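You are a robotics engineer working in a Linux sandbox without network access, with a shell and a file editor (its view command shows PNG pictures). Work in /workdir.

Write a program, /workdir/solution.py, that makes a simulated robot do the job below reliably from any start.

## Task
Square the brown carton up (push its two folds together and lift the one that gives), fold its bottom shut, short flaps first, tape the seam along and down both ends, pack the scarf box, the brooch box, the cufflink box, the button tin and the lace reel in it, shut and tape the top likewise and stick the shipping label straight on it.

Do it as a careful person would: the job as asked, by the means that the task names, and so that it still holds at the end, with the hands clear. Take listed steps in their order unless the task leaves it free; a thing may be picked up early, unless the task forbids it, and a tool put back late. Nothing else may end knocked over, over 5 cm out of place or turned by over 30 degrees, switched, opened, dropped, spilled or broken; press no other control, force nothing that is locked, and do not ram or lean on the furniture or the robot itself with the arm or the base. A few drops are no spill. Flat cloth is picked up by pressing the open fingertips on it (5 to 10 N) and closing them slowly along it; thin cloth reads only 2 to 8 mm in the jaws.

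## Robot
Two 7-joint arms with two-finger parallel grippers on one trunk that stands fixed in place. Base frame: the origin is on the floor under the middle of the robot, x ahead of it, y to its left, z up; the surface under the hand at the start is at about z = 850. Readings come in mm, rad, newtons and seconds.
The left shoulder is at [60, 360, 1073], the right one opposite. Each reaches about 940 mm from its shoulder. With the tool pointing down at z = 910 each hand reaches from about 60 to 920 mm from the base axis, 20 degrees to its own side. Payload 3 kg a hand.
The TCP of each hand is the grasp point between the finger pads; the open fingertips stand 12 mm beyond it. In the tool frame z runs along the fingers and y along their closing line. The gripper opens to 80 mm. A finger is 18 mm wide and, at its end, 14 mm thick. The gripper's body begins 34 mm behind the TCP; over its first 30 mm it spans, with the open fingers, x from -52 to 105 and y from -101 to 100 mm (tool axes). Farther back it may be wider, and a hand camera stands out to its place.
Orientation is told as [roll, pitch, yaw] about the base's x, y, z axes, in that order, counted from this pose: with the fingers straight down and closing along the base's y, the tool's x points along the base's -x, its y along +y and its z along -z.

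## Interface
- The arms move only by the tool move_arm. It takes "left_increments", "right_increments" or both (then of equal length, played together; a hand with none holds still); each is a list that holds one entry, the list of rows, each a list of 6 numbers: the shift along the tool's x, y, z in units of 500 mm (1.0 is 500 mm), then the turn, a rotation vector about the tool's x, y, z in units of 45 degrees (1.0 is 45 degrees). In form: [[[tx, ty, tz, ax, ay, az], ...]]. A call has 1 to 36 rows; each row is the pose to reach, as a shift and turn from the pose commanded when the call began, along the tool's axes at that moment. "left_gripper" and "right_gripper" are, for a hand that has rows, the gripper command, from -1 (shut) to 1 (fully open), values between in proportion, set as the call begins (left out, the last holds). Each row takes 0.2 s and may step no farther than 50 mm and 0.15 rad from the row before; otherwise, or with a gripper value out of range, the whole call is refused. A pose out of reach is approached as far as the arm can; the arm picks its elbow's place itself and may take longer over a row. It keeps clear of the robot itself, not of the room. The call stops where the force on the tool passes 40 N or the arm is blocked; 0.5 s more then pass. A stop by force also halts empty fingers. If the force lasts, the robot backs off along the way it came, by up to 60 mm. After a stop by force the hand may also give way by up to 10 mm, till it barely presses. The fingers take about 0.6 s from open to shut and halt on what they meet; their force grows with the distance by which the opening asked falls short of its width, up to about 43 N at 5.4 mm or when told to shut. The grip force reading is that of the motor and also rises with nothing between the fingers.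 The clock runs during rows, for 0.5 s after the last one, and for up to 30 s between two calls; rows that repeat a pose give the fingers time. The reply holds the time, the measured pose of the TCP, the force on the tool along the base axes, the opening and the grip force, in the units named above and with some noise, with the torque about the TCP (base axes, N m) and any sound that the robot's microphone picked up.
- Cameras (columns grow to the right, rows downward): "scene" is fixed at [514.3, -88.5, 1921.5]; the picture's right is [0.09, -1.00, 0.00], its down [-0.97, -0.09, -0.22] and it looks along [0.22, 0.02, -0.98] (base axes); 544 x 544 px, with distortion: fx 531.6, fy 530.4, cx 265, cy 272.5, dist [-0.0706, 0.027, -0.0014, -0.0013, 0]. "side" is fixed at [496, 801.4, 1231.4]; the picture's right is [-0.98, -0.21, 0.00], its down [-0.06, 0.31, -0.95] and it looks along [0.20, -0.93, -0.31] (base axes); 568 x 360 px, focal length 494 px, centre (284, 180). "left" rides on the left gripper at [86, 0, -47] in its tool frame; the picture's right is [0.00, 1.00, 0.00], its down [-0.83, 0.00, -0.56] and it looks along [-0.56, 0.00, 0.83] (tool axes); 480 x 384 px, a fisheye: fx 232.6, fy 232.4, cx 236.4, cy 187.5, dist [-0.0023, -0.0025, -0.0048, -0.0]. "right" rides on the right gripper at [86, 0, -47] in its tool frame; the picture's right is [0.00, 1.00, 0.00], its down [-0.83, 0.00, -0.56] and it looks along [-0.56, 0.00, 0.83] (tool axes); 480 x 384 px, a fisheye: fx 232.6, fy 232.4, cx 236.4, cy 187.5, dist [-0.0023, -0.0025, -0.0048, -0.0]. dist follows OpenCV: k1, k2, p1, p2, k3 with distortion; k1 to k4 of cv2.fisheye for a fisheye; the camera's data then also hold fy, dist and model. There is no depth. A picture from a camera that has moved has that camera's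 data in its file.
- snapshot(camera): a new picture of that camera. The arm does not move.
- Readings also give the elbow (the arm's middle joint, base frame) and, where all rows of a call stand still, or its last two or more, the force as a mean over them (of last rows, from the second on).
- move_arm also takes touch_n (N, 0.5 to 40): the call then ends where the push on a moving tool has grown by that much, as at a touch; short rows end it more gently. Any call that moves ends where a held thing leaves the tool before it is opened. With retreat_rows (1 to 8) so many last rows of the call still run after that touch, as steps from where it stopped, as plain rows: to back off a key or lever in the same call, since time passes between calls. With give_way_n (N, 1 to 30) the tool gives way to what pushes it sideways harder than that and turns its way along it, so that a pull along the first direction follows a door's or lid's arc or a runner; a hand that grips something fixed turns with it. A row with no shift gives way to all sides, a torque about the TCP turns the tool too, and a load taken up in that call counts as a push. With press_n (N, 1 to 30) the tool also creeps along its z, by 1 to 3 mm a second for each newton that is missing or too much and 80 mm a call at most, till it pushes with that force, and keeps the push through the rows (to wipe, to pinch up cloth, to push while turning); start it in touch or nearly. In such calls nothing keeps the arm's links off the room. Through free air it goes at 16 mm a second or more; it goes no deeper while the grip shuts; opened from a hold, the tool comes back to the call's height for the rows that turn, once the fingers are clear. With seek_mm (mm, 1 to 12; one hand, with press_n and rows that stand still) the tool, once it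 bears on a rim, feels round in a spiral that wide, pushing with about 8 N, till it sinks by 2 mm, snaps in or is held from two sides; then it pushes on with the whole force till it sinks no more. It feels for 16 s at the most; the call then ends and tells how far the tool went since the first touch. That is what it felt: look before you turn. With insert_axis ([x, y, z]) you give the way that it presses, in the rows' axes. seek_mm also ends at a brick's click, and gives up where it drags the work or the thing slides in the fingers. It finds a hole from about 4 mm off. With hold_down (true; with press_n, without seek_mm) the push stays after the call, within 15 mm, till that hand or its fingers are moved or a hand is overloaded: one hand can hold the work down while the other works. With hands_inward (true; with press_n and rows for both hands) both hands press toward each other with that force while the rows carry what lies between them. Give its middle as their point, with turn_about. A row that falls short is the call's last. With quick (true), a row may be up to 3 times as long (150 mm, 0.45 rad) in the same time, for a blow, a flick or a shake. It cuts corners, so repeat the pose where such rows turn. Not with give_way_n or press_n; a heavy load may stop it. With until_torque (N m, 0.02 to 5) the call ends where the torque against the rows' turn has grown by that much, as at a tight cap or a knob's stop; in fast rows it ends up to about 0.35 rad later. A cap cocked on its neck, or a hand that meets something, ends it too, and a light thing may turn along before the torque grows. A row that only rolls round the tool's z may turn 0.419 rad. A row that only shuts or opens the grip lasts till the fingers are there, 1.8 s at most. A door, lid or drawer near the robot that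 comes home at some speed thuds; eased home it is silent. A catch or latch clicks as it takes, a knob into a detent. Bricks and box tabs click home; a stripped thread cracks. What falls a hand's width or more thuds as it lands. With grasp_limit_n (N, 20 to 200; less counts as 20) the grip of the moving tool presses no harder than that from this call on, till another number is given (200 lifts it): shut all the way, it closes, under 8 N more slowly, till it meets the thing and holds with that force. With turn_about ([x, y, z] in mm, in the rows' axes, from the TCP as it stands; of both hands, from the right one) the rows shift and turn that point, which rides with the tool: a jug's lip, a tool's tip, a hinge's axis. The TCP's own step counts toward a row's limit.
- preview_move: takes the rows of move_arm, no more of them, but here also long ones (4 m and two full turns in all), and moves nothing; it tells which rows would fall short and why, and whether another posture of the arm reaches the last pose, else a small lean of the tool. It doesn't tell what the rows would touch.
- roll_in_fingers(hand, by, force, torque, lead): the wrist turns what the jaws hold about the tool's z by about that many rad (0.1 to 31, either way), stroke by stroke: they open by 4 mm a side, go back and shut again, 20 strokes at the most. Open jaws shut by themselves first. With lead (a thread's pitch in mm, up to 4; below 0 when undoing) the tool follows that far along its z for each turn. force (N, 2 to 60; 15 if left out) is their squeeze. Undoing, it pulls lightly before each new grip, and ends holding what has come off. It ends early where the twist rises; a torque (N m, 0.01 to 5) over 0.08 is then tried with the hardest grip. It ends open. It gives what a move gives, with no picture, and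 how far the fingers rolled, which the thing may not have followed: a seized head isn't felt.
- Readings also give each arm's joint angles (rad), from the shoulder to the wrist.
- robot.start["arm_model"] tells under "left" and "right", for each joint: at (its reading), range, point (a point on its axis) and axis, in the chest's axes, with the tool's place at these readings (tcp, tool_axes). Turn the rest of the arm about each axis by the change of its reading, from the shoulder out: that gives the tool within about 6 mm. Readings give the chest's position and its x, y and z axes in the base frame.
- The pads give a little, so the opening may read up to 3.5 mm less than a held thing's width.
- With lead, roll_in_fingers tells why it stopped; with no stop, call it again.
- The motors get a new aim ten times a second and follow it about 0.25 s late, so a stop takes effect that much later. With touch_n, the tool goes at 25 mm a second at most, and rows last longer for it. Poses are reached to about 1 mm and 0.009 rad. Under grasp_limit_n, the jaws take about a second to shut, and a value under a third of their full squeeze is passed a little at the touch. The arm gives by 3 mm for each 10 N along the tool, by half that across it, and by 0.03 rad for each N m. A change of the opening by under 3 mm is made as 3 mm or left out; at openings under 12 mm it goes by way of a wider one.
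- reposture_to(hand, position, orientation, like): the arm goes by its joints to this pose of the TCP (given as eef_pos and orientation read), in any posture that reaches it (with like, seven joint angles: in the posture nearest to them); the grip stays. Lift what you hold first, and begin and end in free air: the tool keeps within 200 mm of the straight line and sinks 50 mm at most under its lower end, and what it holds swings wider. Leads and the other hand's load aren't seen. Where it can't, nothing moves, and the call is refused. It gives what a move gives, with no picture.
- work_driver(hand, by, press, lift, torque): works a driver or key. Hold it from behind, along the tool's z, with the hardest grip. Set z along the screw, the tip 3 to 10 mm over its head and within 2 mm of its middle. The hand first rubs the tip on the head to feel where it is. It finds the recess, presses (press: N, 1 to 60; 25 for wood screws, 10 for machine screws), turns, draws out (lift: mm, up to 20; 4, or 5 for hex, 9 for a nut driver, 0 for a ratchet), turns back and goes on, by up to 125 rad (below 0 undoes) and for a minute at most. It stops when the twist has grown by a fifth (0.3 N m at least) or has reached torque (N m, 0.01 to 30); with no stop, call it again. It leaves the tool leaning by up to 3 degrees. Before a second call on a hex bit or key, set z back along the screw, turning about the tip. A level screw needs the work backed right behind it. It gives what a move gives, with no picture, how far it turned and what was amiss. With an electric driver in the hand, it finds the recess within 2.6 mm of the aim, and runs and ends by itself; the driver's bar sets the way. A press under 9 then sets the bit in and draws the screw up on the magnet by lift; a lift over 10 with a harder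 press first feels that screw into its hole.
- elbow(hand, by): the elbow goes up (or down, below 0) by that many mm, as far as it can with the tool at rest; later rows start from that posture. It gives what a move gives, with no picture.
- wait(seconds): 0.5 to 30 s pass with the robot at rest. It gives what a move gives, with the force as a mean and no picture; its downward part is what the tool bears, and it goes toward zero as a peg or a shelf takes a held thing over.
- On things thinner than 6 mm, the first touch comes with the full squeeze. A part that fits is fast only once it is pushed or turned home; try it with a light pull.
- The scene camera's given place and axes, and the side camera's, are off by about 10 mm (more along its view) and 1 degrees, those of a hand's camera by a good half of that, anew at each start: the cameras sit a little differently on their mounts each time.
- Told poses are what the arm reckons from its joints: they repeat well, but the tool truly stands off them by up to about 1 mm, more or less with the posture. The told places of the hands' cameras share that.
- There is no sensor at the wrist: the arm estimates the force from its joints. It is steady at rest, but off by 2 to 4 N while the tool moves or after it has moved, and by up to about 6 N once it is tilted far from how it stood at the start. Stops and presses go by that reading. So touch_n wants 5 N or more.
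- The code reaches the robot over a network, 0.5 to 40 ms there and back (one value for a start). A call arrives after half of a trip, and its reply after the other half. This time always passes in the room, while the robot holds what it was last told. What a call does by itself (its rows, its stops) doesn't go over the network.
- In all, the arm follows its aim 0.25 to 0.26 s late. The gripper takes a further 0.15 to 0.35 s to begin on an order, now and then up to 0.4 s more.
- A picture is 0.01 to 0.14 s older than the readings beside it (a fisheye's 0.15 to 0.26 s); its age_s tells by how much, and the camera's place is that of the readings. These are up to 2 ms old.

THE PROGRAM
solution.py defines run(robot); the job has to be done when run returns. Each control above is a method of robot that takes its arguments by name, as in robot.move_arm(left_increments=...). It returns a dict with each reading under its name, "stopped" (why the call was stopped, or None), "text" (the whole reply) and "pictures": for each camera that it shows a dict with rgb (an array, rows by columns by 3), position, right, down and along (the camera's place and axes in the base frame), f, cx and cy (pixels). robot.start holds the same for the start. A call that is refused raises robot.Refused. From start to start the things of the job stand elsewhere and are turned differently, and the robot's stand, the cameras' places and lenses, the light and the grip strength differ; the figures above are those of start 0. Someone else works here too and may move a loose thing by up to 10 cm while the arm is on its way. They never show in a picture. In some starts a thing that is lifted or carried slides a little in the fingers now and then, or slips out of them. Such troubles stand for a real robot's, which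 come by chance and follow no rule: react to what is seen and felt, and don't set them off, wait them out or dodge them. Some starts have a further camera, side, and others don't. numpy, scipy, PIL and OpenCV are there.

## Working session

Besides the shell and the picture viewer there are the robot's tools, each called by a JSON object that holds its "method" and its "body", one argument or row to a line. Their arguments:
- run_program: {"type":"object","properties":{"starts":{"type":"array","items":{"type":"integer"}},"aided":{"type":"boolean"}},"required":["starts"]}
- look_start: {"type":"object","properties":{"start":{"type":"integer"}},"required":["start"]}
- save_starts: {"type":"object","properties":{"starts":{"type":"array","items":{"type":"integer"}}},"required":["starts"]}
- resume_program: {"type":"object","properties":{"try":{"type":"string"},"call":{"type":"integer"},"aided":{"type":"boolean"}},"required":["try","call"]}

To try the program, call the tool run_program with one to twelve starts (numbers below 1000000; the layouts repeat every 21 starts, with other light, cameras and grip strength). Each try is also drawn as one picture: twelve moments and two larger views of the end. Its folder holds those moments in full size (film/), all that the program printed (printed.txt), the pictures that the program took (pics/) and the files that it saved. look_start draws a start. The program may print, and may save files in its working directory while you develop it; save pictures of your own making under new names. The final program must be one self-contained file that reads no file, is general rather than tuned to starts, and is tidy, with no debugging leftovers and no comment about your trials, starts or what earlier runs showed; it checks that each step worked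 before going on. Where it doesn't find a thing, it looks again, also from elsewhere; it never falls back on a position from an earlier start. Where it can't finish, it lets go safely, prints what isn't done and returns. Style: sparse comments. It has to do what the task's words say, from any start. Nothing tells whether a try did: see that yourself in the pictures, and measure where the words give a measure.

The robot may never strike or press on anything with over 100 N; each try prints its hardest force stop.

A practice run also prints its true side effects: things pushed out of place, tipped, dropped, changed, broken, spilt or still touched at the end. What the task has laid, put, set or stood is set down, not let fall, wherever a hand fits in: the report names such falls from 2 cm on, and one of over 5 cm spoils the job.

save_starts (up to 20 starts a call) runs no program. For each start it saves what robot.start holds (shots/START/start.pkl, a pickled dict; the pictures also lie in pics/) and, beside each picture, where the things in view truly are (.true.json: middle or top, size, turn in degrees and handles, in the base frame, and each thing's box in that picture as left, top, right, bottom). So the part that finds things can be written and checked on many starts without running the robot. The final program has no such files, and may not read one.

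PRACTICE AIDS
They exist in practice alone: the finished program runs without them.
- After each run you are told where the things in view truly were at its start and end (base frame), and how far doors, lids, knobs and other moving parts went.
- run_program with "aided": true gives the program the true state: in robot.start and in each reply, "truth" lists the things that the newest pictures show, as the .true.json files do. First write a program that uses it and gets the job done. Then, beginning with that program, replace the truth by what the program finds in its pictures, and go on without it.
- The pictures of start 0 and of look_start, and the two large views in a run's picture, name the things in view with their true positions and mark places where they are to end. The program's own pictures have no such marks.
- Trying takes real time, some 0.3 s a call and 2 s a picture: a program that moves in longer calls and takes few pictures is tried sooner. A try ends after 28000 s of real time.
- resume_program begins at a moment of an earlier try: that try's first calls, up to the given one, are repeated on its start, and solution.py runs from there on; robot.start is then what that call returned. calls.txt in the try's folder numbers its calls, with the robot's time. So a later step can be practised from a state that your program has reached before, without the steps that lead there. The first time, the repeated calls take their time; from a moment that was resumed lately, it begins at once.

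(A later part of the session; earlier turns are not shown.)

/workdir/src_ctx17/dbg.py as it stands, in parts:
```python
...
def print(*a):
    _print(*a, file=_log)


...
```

View /workdir/v/a.png

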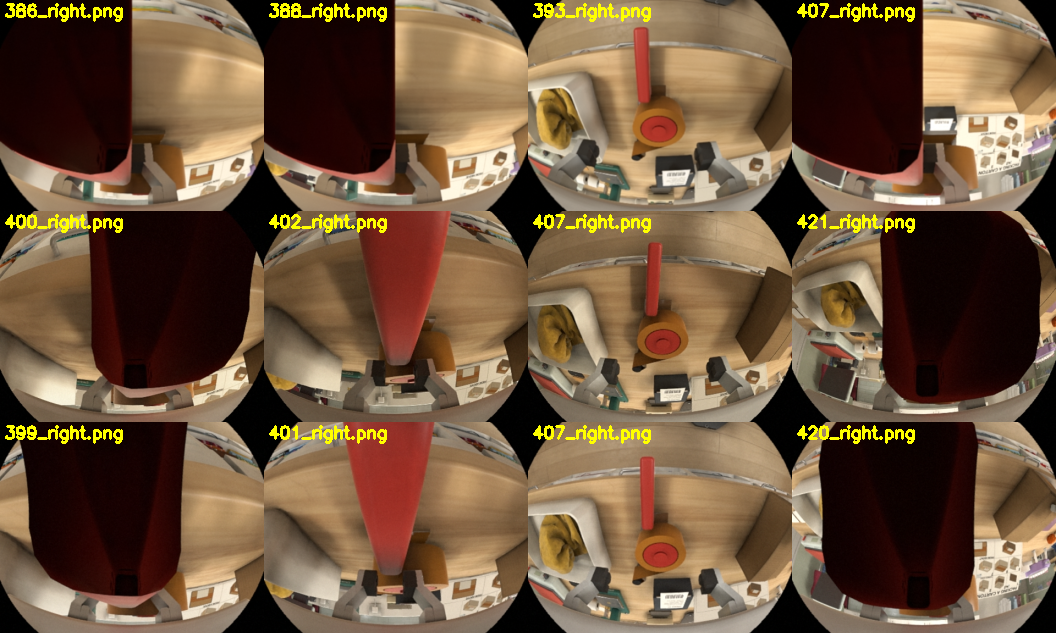

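```bash
cd /workdir && cat src/m_steps.py; grep -n "open(\|imwrite\|pickle\|truth\|print(" solution.py; python3 - <<'E'
import ast,re
s=open('/workdir/solution.py').read()
t=ast.parse(s)
names=[n.name for n in ast.walk(t) if isinstance(n,(ast.FunctionDef,ast.ClassDef))]
for n in t.body:
    if isinstance(n,ast.Assign):
        names+=[x.id for tg in n.targets for x in ast.walk(tg) if isinstance(x,ast.Name)]
    if isinstance(n,(ast.Import,ast.ImportFrom)): names+=[a.asname or a.name for a in n.names]
print('unused:',[n for n in names if len(re.findall(r'\b'+n+r'\b',s))<2])
E
```

```text
# With its shoulder turned so far the left elbow stands wide, and the wrist stays bent while it works on the flaps.
WIDE = -0.4


def leaning(point, out, tilt, camera=1, corner=TIP):
    """A hand leaning towards `out`, its camera on that side (1) or opposite (-1), `corner` at the point."""
    R = aim(-Z * cos(tilt) - out * sin(tilt), camera * (out * cos(tilt) - Z * sin(tilt)))
    return pose(point - R @ corner, R)


def on_card(A, *hands):
    return all(1.5 < A.width(h) < 6 for h in hands)


def locate(A, hand, what, poses, find, least):
    """Looks from one pose after the other until the finder, whose last result is its score, is sure."""
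    for T in poses:
        here = A.cmd[hand]
        *found, score = find([A.look(hand, [shifted(here, max(0, T[2, 3] - 40 - here[2, 3]) * Z), T], grip=80)])
        if score > least:
            return found[0] if len(found) == 1 else found
    raise Failed(f"{what} isn't to be seen")


def slide_flat(A, now, goal, edge):
    """Drags the flat carton to its place, turning it near the table's edge where there is room."""
    hand, middle = pose(vec(100, 0, 22), aim(-Z, -Y)), pose(75 * X)
    free = vec(min(edge + 115, now[0, 3] + 20), (goal @ middle)[1, 3], TABLE)
    way = [pose(free, T[:3, :3]) @ inv(middle) for T in (now, goal)] if gap(now, goal)[1] > 0.15 else []
    A.go("right", [shifted(now @ hand, 50 * Z), shifted(now @ hand, 12 * Z)], grip=80)
    if A.go("right", shifted(now @ hand, -6 * Z), step=4, touch_n=6):
        hand[2, 3] += A.at("right")[2, 3] - (now @ hand)[2, 3] - 3
        A.go("right", [T @ hand for T in (now, *way, goal)], step=8, turn=0.03, hold=1)
    A.go("right", shifted(A.cmd["right"], 60 * Z))


def square_up(A, F, offset):
    """Pushes the two folds together and lifts the right one; the offset raises the fingertip that has to sit in it."""
    o, u = F[:3, 3], F[:3, 0]

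    def left(s, h, tilt=7):
        return leaning(o + s * u + h * Z, -u, tilt, 1, vec(-9, 0, 12))

    def right(s, h, tilt=20):
        return leaning(o + s * u + h * Z, u, tilt, -1, vec(9, 0, 12))

    A.move([left(-150, 180), left(-122, 70)], [right(250, 180), right(272, 70)], grips={"left": 0, "right": 0})
    with contextlib.suppress(Failed):
        A.move(left(-119, 20, 5), right(269, 24, 16), step=12)
        up = bool(A.move(left(-118, 3.5, 5), right(268, 7.4 + offset, 16), step=3, hold=1, touch_n=12))
        A.move(left(-106, 3.5 + up, 5), right(248, 7.4 + offset + up, 16), step=2, hold=2)
        A.go("right", [right(98 + 150 * cos(a) + a / 5, 2.5 + 150 * sin(a), 14 + a / 3) for a in (6, 12, 20)], step=3)
        angles = (30, 45, 60, 75, 90, 106)
        lefts = [left(-110 - max(0, 36 - 59 * cos(a) / sin(a)), 12 if a > 70 else 4) for a in angles]
        rights = [right(110 + 146 * cos(a), CARD + 146 * sin(a), min(40, a)) for a in angles]
        A.move(lefts, rights, step=6, turn=0.06, hold=4)
        A.move(lefts[:1:-1], rights[:1:-1], step=8)
    A.move([left(-115, 12), left(-135, 40), left(-160, 270)],
           [right(215, 140, 40), right(250, 170, 40), right(280, 280)], step=15, hold=2)


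def stand_up(A, F, shear, B):
    """Takes the lying tube by its upper bottom flap and stands it with that flap on the left."""
    u, v = F[:3, 0], F[:3, 1]
    # Any lower, and the upright gripper would meet the table.
    height = max(110, 1.5 * CARD + SHORT * sin(shear))
    T = pose(apply(F, vec(SHORT * cos(shear), -WALL / 2 - 60, height)), aim(v, -u))
    A.go("left", shifted(A.cmd["left"], vec(-120, 0, 30)), grip=76)
    A.reposture("left", shifted(T, 220 * Z - 70 * v), like=[1.6, 0.7, -0.7, 1.9, -1.8, 0.9, 1.1])
    A.go("left", [shifted(T, -70 * v), T], step=20, hold=1)
    A.grip("left", 0)
    require(on_card(A, "left"), "the fingers missed the carton's flap")
    end = B @ pose(vec(0, (SHORT + CARD) / 2, RIM_DOWN + 60), DOWN)
    yaw = math.degrees(rotvec(end[:3, :3] @ (rot(-u, 90) @ T[:3, :3]).T)[2])
    way = [shifted(T, 60 * Z), shifted(T, 120 * Z)]
    for t in np.linspace(0, 1, 9)[1:]:
        R = rot(Z, yaw * t**1.5) @ rot(-u, 90 * min(1, 1.3 * t)) @ T[:3, :3]
        p = T[:3, 3] + t * (end - T)[:3, 3]
        way.append(pose(vec(p[0], p[1], B[2, 3] + np.interp(t, (0, 0.25, 0.7, 1), (270, 330, 310, 265))), R))
    A.go("left", way + [shifted(end, 15 * Z)], step=25, turn=0.11)
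    A.go("left", end, step=6, hold=1)


def on_flap(B, rim, out, angle, radius, along=0.0):
    """Point and normal on the outside of the flap on the side `out` (carton axes), folded inwards by the angle."""
    hinge = out * vec(LONG, SHORT, 0) / 2 + (rim - SUNK * abs(out[0])) * Z + along * np.cross(Z, out)
    normal = out * cos(angle) + Z * sin(angle)
    return apply(B, hinge + radius * (Z * cos(angle) - out * sin(angle)) + CARD * normal), B[:3, :3] @ normal


def pushing(B, rim, out, angle, radius, R, along=0.0):
    """Fingertips with axes R rolling on a flap without slip; the jaws are shut if they close across the crease."""
    across = B[:3, :3] @ out @ R
    k = int(abs(across[1]) > abs(across[0]))
    corner = -(9, 14)[k] * np.sign(on_flap(B, rim, out, angle, 0)[1] @ R[:, k])
    point = on_flap(B, rim, out, angle, radius - corner * np.sign(across[k]), along)[0]
    return pose(point - R @ (TIP + corner * np.eye(3)[k]), R)


def flap_grip(B, rim, side, x, angle, shear=90.0, radius=60.0, pitch=0.0):
    hinge = vec(x, SHORT / 2, rim) + (side < 0) * vec(-SHORT * cos(shear), -SHORT * sin(shear), 0)
    return B @ turned(pose(hinge + vec(0, side * CARD / 2, radius), rot(Y, -pitch) @ DOWN), hinge, X, side * angle)


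def by_flaps(A, rim, xs, plan, **options):
    """Moves both hands on their long flaps through (carton frame, left angle, right angle)."""
    pairs = [(flap_grip(T, rim, 1, xs[0], a), flap_grip(T, rim, -1, xs[1], b)) for T, a, b in plan]
    A.move(*zip(*pairs), step=20, turn=0.1, **options)


def splay_top(A, B, goal):
    xs = 0, -70
    B, _ = take_flaps(A, B, RIM_UP, xs)
    up = shifted(goal, 100 * Z)
    by_flaps(A, RIM_UP, xs, [(B, -15, -15), (shifted(B, 20 * Z), -30, -30), (up, -50, -55), (up, -70, -80), (up, -85, -105)], hold=2)
    by_flaps(A, RIM_UP, xs, [(up, -65, -80), (up, -42, -50), (shifted(goal, 10 * Z), -42, -50), (goal, -42, -50)], hold=1)
    A.grip("left", 40)
    A.go("left", [flap_grip(goal, RIM_UP, 1, 0, -42, radius=105),
                  shifted(flap_grip(goal, RIM_UP, 1, 0, -30, radius=130), 20 * Z)], step=20)


def release(A, hand, B, rim, x):
    side = 1 if hand == "left" else -1
    A.grip(hand, 40)
    A.go(hand, flap_grip(B, rim, side, x - 25, -36, radius=105), step=15)


def take_flaps(A, B, rim, xs, shear=90.0):
    """Looks at the open carton and takes both long flaps. Returns its frame and shear."""
    for hand, side, x in zip(HANDS, (1, -1), xs):
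        T = flap_grip(B, rim, side, x, 0, shear)
        high = pose(vec(*(T[:2, 3] + side * 60 * B[:2, 1] - 80 * B[:2, 0]), TABLE + max(rim + 180, 320)), T[:3, :3])
        A.ready(hand, high, A.chain[hand].elbow_out(high, WIDE if hand == "left" else 0))
    A.move(A.cmd["left"], A.cmd["right"], grips={"left": 80, "right": 80}, hold=2)
    views = [A.look(h) for h in HANDS]
    seen, shape, score = find_carton(views, B, rim, (shear, 0, 0, 0, 0), (20, 12, 12, 12, 12), (25, 10))
    if score < 0.24:
        views += [A.look(h, shifted(A.cmd[h], vec(-50, 0, 40))) for h in HANDS]
        seen, shape, score = find_carton(views, B, rim, (shear, 0, 0, 0, 0), (25, 20, 20, 20, 20), (105, 25))
    require(score > 0.2, "the open carton isn't to be seen")
    B = seen
    grips = [flap_grip(B, rim, side, x, 0, shape[0]) for side, x in zip((1, -1), xs)]
    A.move(*[shifted(T, 45 * Z) for T in grips], grips={"left": 60, "right": 60})
    A.move(*grips, step=15, hold=1)
    A.move(*grips, grips={"left": 0, "right": 0}, hold=3)
    require(on_card(A, *HANDS), "the fingers missed a long flap")
    return B, shape[0]


def set_square(A, B, goal, shear):
    x = -70
    A.grip("left", 50)
    A.go("left", shifted(A.cmd["left"], 50 * Z))
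    overshear(A, *take_flaps(A, B, RIM_DOWN, (0, x), shear), goal, x)


def overshear(A, B, shear, goal, x):
    plan = [(-15, shear)] + [(-30, a) for a in np.linspace(shear, 144, 9)]
    pairs = [(flap_grip(B, RIM_DOWN, 1, 0, f), flap_grip(B, RIM_DOWN, -1, x, f, a)) for f, a in plan]
    A.move(*zip(*pairs), step=12, turn=0.08, hold=3)
    A.go("right", [flap_grip(B, RIM_DOWN, -1, x, -30, a) for a in (135, 125, 110, 100, 90)], step=12)
    frames = [shifted(B, 6 * Z), shifted(blend(B, goal, 0.5), 6 * Z), shifted(goal, 6 * Z), goal]
    by_flaps(A, RIM_DOWN, (0, x), [(T, -30, -30) for T in frames] + [(goal, a, a) for a in (-45, -58, -68)], hold=3)
    by_flaps(A, RIM_DOWN, (0, x), [(goal, a, a) for a in (-50, -33)])
    release(A, "right", goal, RIM_DOWN, x)


def from_the_right(B, rim):
    return [viewing(apply(B, (rim - 10) * Z), 300, heading(B) + side, dip) for side, dip in ((65, 50), (45, 45), (80, 42))]


def watch(A, B, rim, shape, play, least=-90, what="the carton"):
    """Looks at the carton from its right side until it is seen with at least these angles. Returns its frame."""
    spreads = iter(((12, 6), (50, 15), (110, 30)))

    def find(views):
        seen, angles, score = find_carton(views, B, rim, shape, play, next(spreads))
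        return seen, score * all(angles >= least)

    return locate(A, "right", what, from_the_right(B, rim), find, 0.29)


def sideways(B, pitch, lean=0.0):
    """Axes of the right hand with its jaws along the seam and its camera to the right."""
    return B[:3, :3] @ rot(X, -lean) @ aim(vec(sin(pitch), 0, -cos(pitch)), -Y)


# A push on a short flap skews the open tube and turns the flap towards the held wall. So it is pushed close to that wall, whose
# upright flap guides it in, and the finger drifts off the guide. Columns: angle, radius, y, pitch, lean, angle of the guide.
FAR = np.array([(-15, 53, 37, 22, -20, -5), (20, 54, 37, 16, -20, -4), (50, 54, 25, 6, -14, -2), (78, 54, 13, -2, -9, -1),
                (102, 54, 13, -2, -8, -1), (112, 53, 13, -1, -6, -22), (128, 50, 13, 3, -2, -36)])
NEAR = np.array([(-25, 64, 22, 42, -20, -3), (30, 64, 22, 42, -20, -2), (65, 60, 18, 42, -12, 2), (90, 57, 17, 42, -5, 2),
                 (104, 56, 17, 40, -3, 0), (128, 50, 17, 24, 0, -24)])


def corner(B, rim, angle):
    return flap_grip(B, rim, 1, -102, angle, pitch=47)


def fold_short(A, B, rim, out, hold):
    table = FAR if out[0] > 0 else NEAR

    def both(angles):
        rows = [(a, *(np.interp(a, table[:, 0], column) for column in table.T[1:])) for a in angles]
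        return ([hold(guide) for *_, guide in rows],
                [pushing(B, rim, out, a, radius, sideways(B, pitch, lean), out[0] * y) for a, radius, y, pitch, lean, _ in rows])

    (guide,), (first,) = both(table[:1, 0])
    start = shifted(first, (B[2, 3] + rim + 110 - first[2, 3]) * Z)
    A.go("right", [shifted(A.cmd["right"], (start - A.cmd["right"])[2, 3] * Z), shifted(start, -70 * B[:3, 1])], grip=0)
    A.move(guide, [start, first], step=20, turn=0.1)
    for a in ((0, 15), (30,), (45,), (60,), (75,), (85,), (95,), (102,), (112,), (128,)):
        A.move(*both(a), step=5, turn=0.08)
    A.move(hold(-26), both((112,))[1] + [shifted(both((100,))[1][0], 12 * Z), shifted(both((70,))[1][0], 30 * Z)], step=8)
    A.go("right", [shifted(A.cmd["right"], 45 * Z), pose(apply(B, vec(20, -130, rim + 120)), sideways(B, 20))])


def regrip(A, way):
    A.grip("left", 40)
    A.go("left", way, step=20)
    A.grip("left", 0)
    require(on_card(A, "left"), "the fingers missed the left flap")


def fold_flaps(A, B, rim):
    ahead, side = B[:3, 0], B[:3, 1]

    def top(x, y, z):
        return apply(B, vec(x, y, rim + z))

    def press(x, z, pitch=0):
        return pose(top(x + middle, -60, z + 12), sideways(B, pitch, 5))

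    def push(angle, lift=0):
        return shifted(pushing(B, rim, -Y, angle, 55, sideways(B, 0, -45), 40), lift * Z)

    def astride(angle, lift=0):
        point = on_flap(B, rim, Y, angle, 52, 85)[0] - 23 * side + lift * Z
        return leaning(point, -ahead, 38, corner=vec(9, 0, 12))

    A.go("right", [shifted(A.cmd["right"], 40 * Z), pose(top(20, -150, 130), sideways(B, 20))])
    for out, x, pitch in ((X, -88, 20), (-X, 50, 8)):
        hold = functools.partial(flap_grip, B, rim, 1, x, pitch=pitch)
        regrip(A, hold(-26))
        fold_short(A, B, rim, out, hold)
    A.set_elbow("left", 1160)
    regrip(A, [flap_grip(B, rim, 1, -96, -26, pitch=22), corner(B, rim, -26)])
    A.go("left", corner(B, rim, -2), turn=0.08)
    seen = watch(A, B, rim, (88, 50, 50, -2, -33), (10, 35, 35, 6, 15), (0, 40, 40, -90, -90),
                 "the carton with its short flaps folded in")
    middle = (inv(B) @ seen)[0, 3]
    A.go("right", press(-18, 75, 15))
    A.go("right", press(-20, 55, 15))
    A.go("right", [press(-12, 42, 15), press(-3, 27, 15)], step=5)
    A.go("right", [press(2, 15, 5), press(2, 8)], step=5)
    A.go("right", press(1, -5), step=5)
    A.go("left", [corner(B, rim, 20), corner(B, rim, 42)], turn=0.08)
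    A.go("right", [press(0, 80), pose(top(30, -150, 100), sideways(B, 0, -15)), shifted(push(-50, 40), -35 * side)], step=25)
    A.go("right", [shifted(push(-50), -20 * side), push(-50)], step=10)
    A.go("right", [push(a) for a in (-30, 0, 25, 50, 75, 93)], step=6, hold=1)
    A.go("left", corner(B, rim, 18), turn=0.08)
    A.grip("left", 46)
    A.go("left", astride(14), step=10)
    A.go("left", [astride(a) for a in (30, 50, 75, 94)], step=6, hold=1)
    A.go("right", [push(93, 20), shifted(push(93, 110), -100 * side)], step=20)
    return watch(A, seen, rim, (89, 90, 90, 90, 87), (3, 0, 0, 20, 20), 76, "the carton with its long flaps lying flat")


def retake_top(A, B, goal):
    T = flap_grip(B, RIM_UP, 1, 0, -37)
    high = shifted(flap_grip(B, RIM_UP, 1, 0, 0), vec(-40, 150, 160))
    A.ready("left", high, A.chain["left"].elbow_out(high, WIDE))
    A.go("left", [flap_grip(B, RIM_UP, 1, 0, -37, radius=130), T], step=25, grip=50)
    A.grip("left", 0, grasp_limit_n=200)
    require(on_card(A, "left"), "the fingers missed the left flap")
    by_flaps(A, RIM_UP, (0, -70), [(B, -30, -30), (blend(B, goal, 0.5), -30, -20), (goal, -30, -8), (goal, -30, -32)])
    release(A, "right", goal, RIM_UP, -70)
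1593:        print("Stopped:", trouble)
1595:    print("Not done: " + ", ".join(left_to_do) if left_to_do else "The carton is packed, taped and labelled.")
unused: ['run']
```

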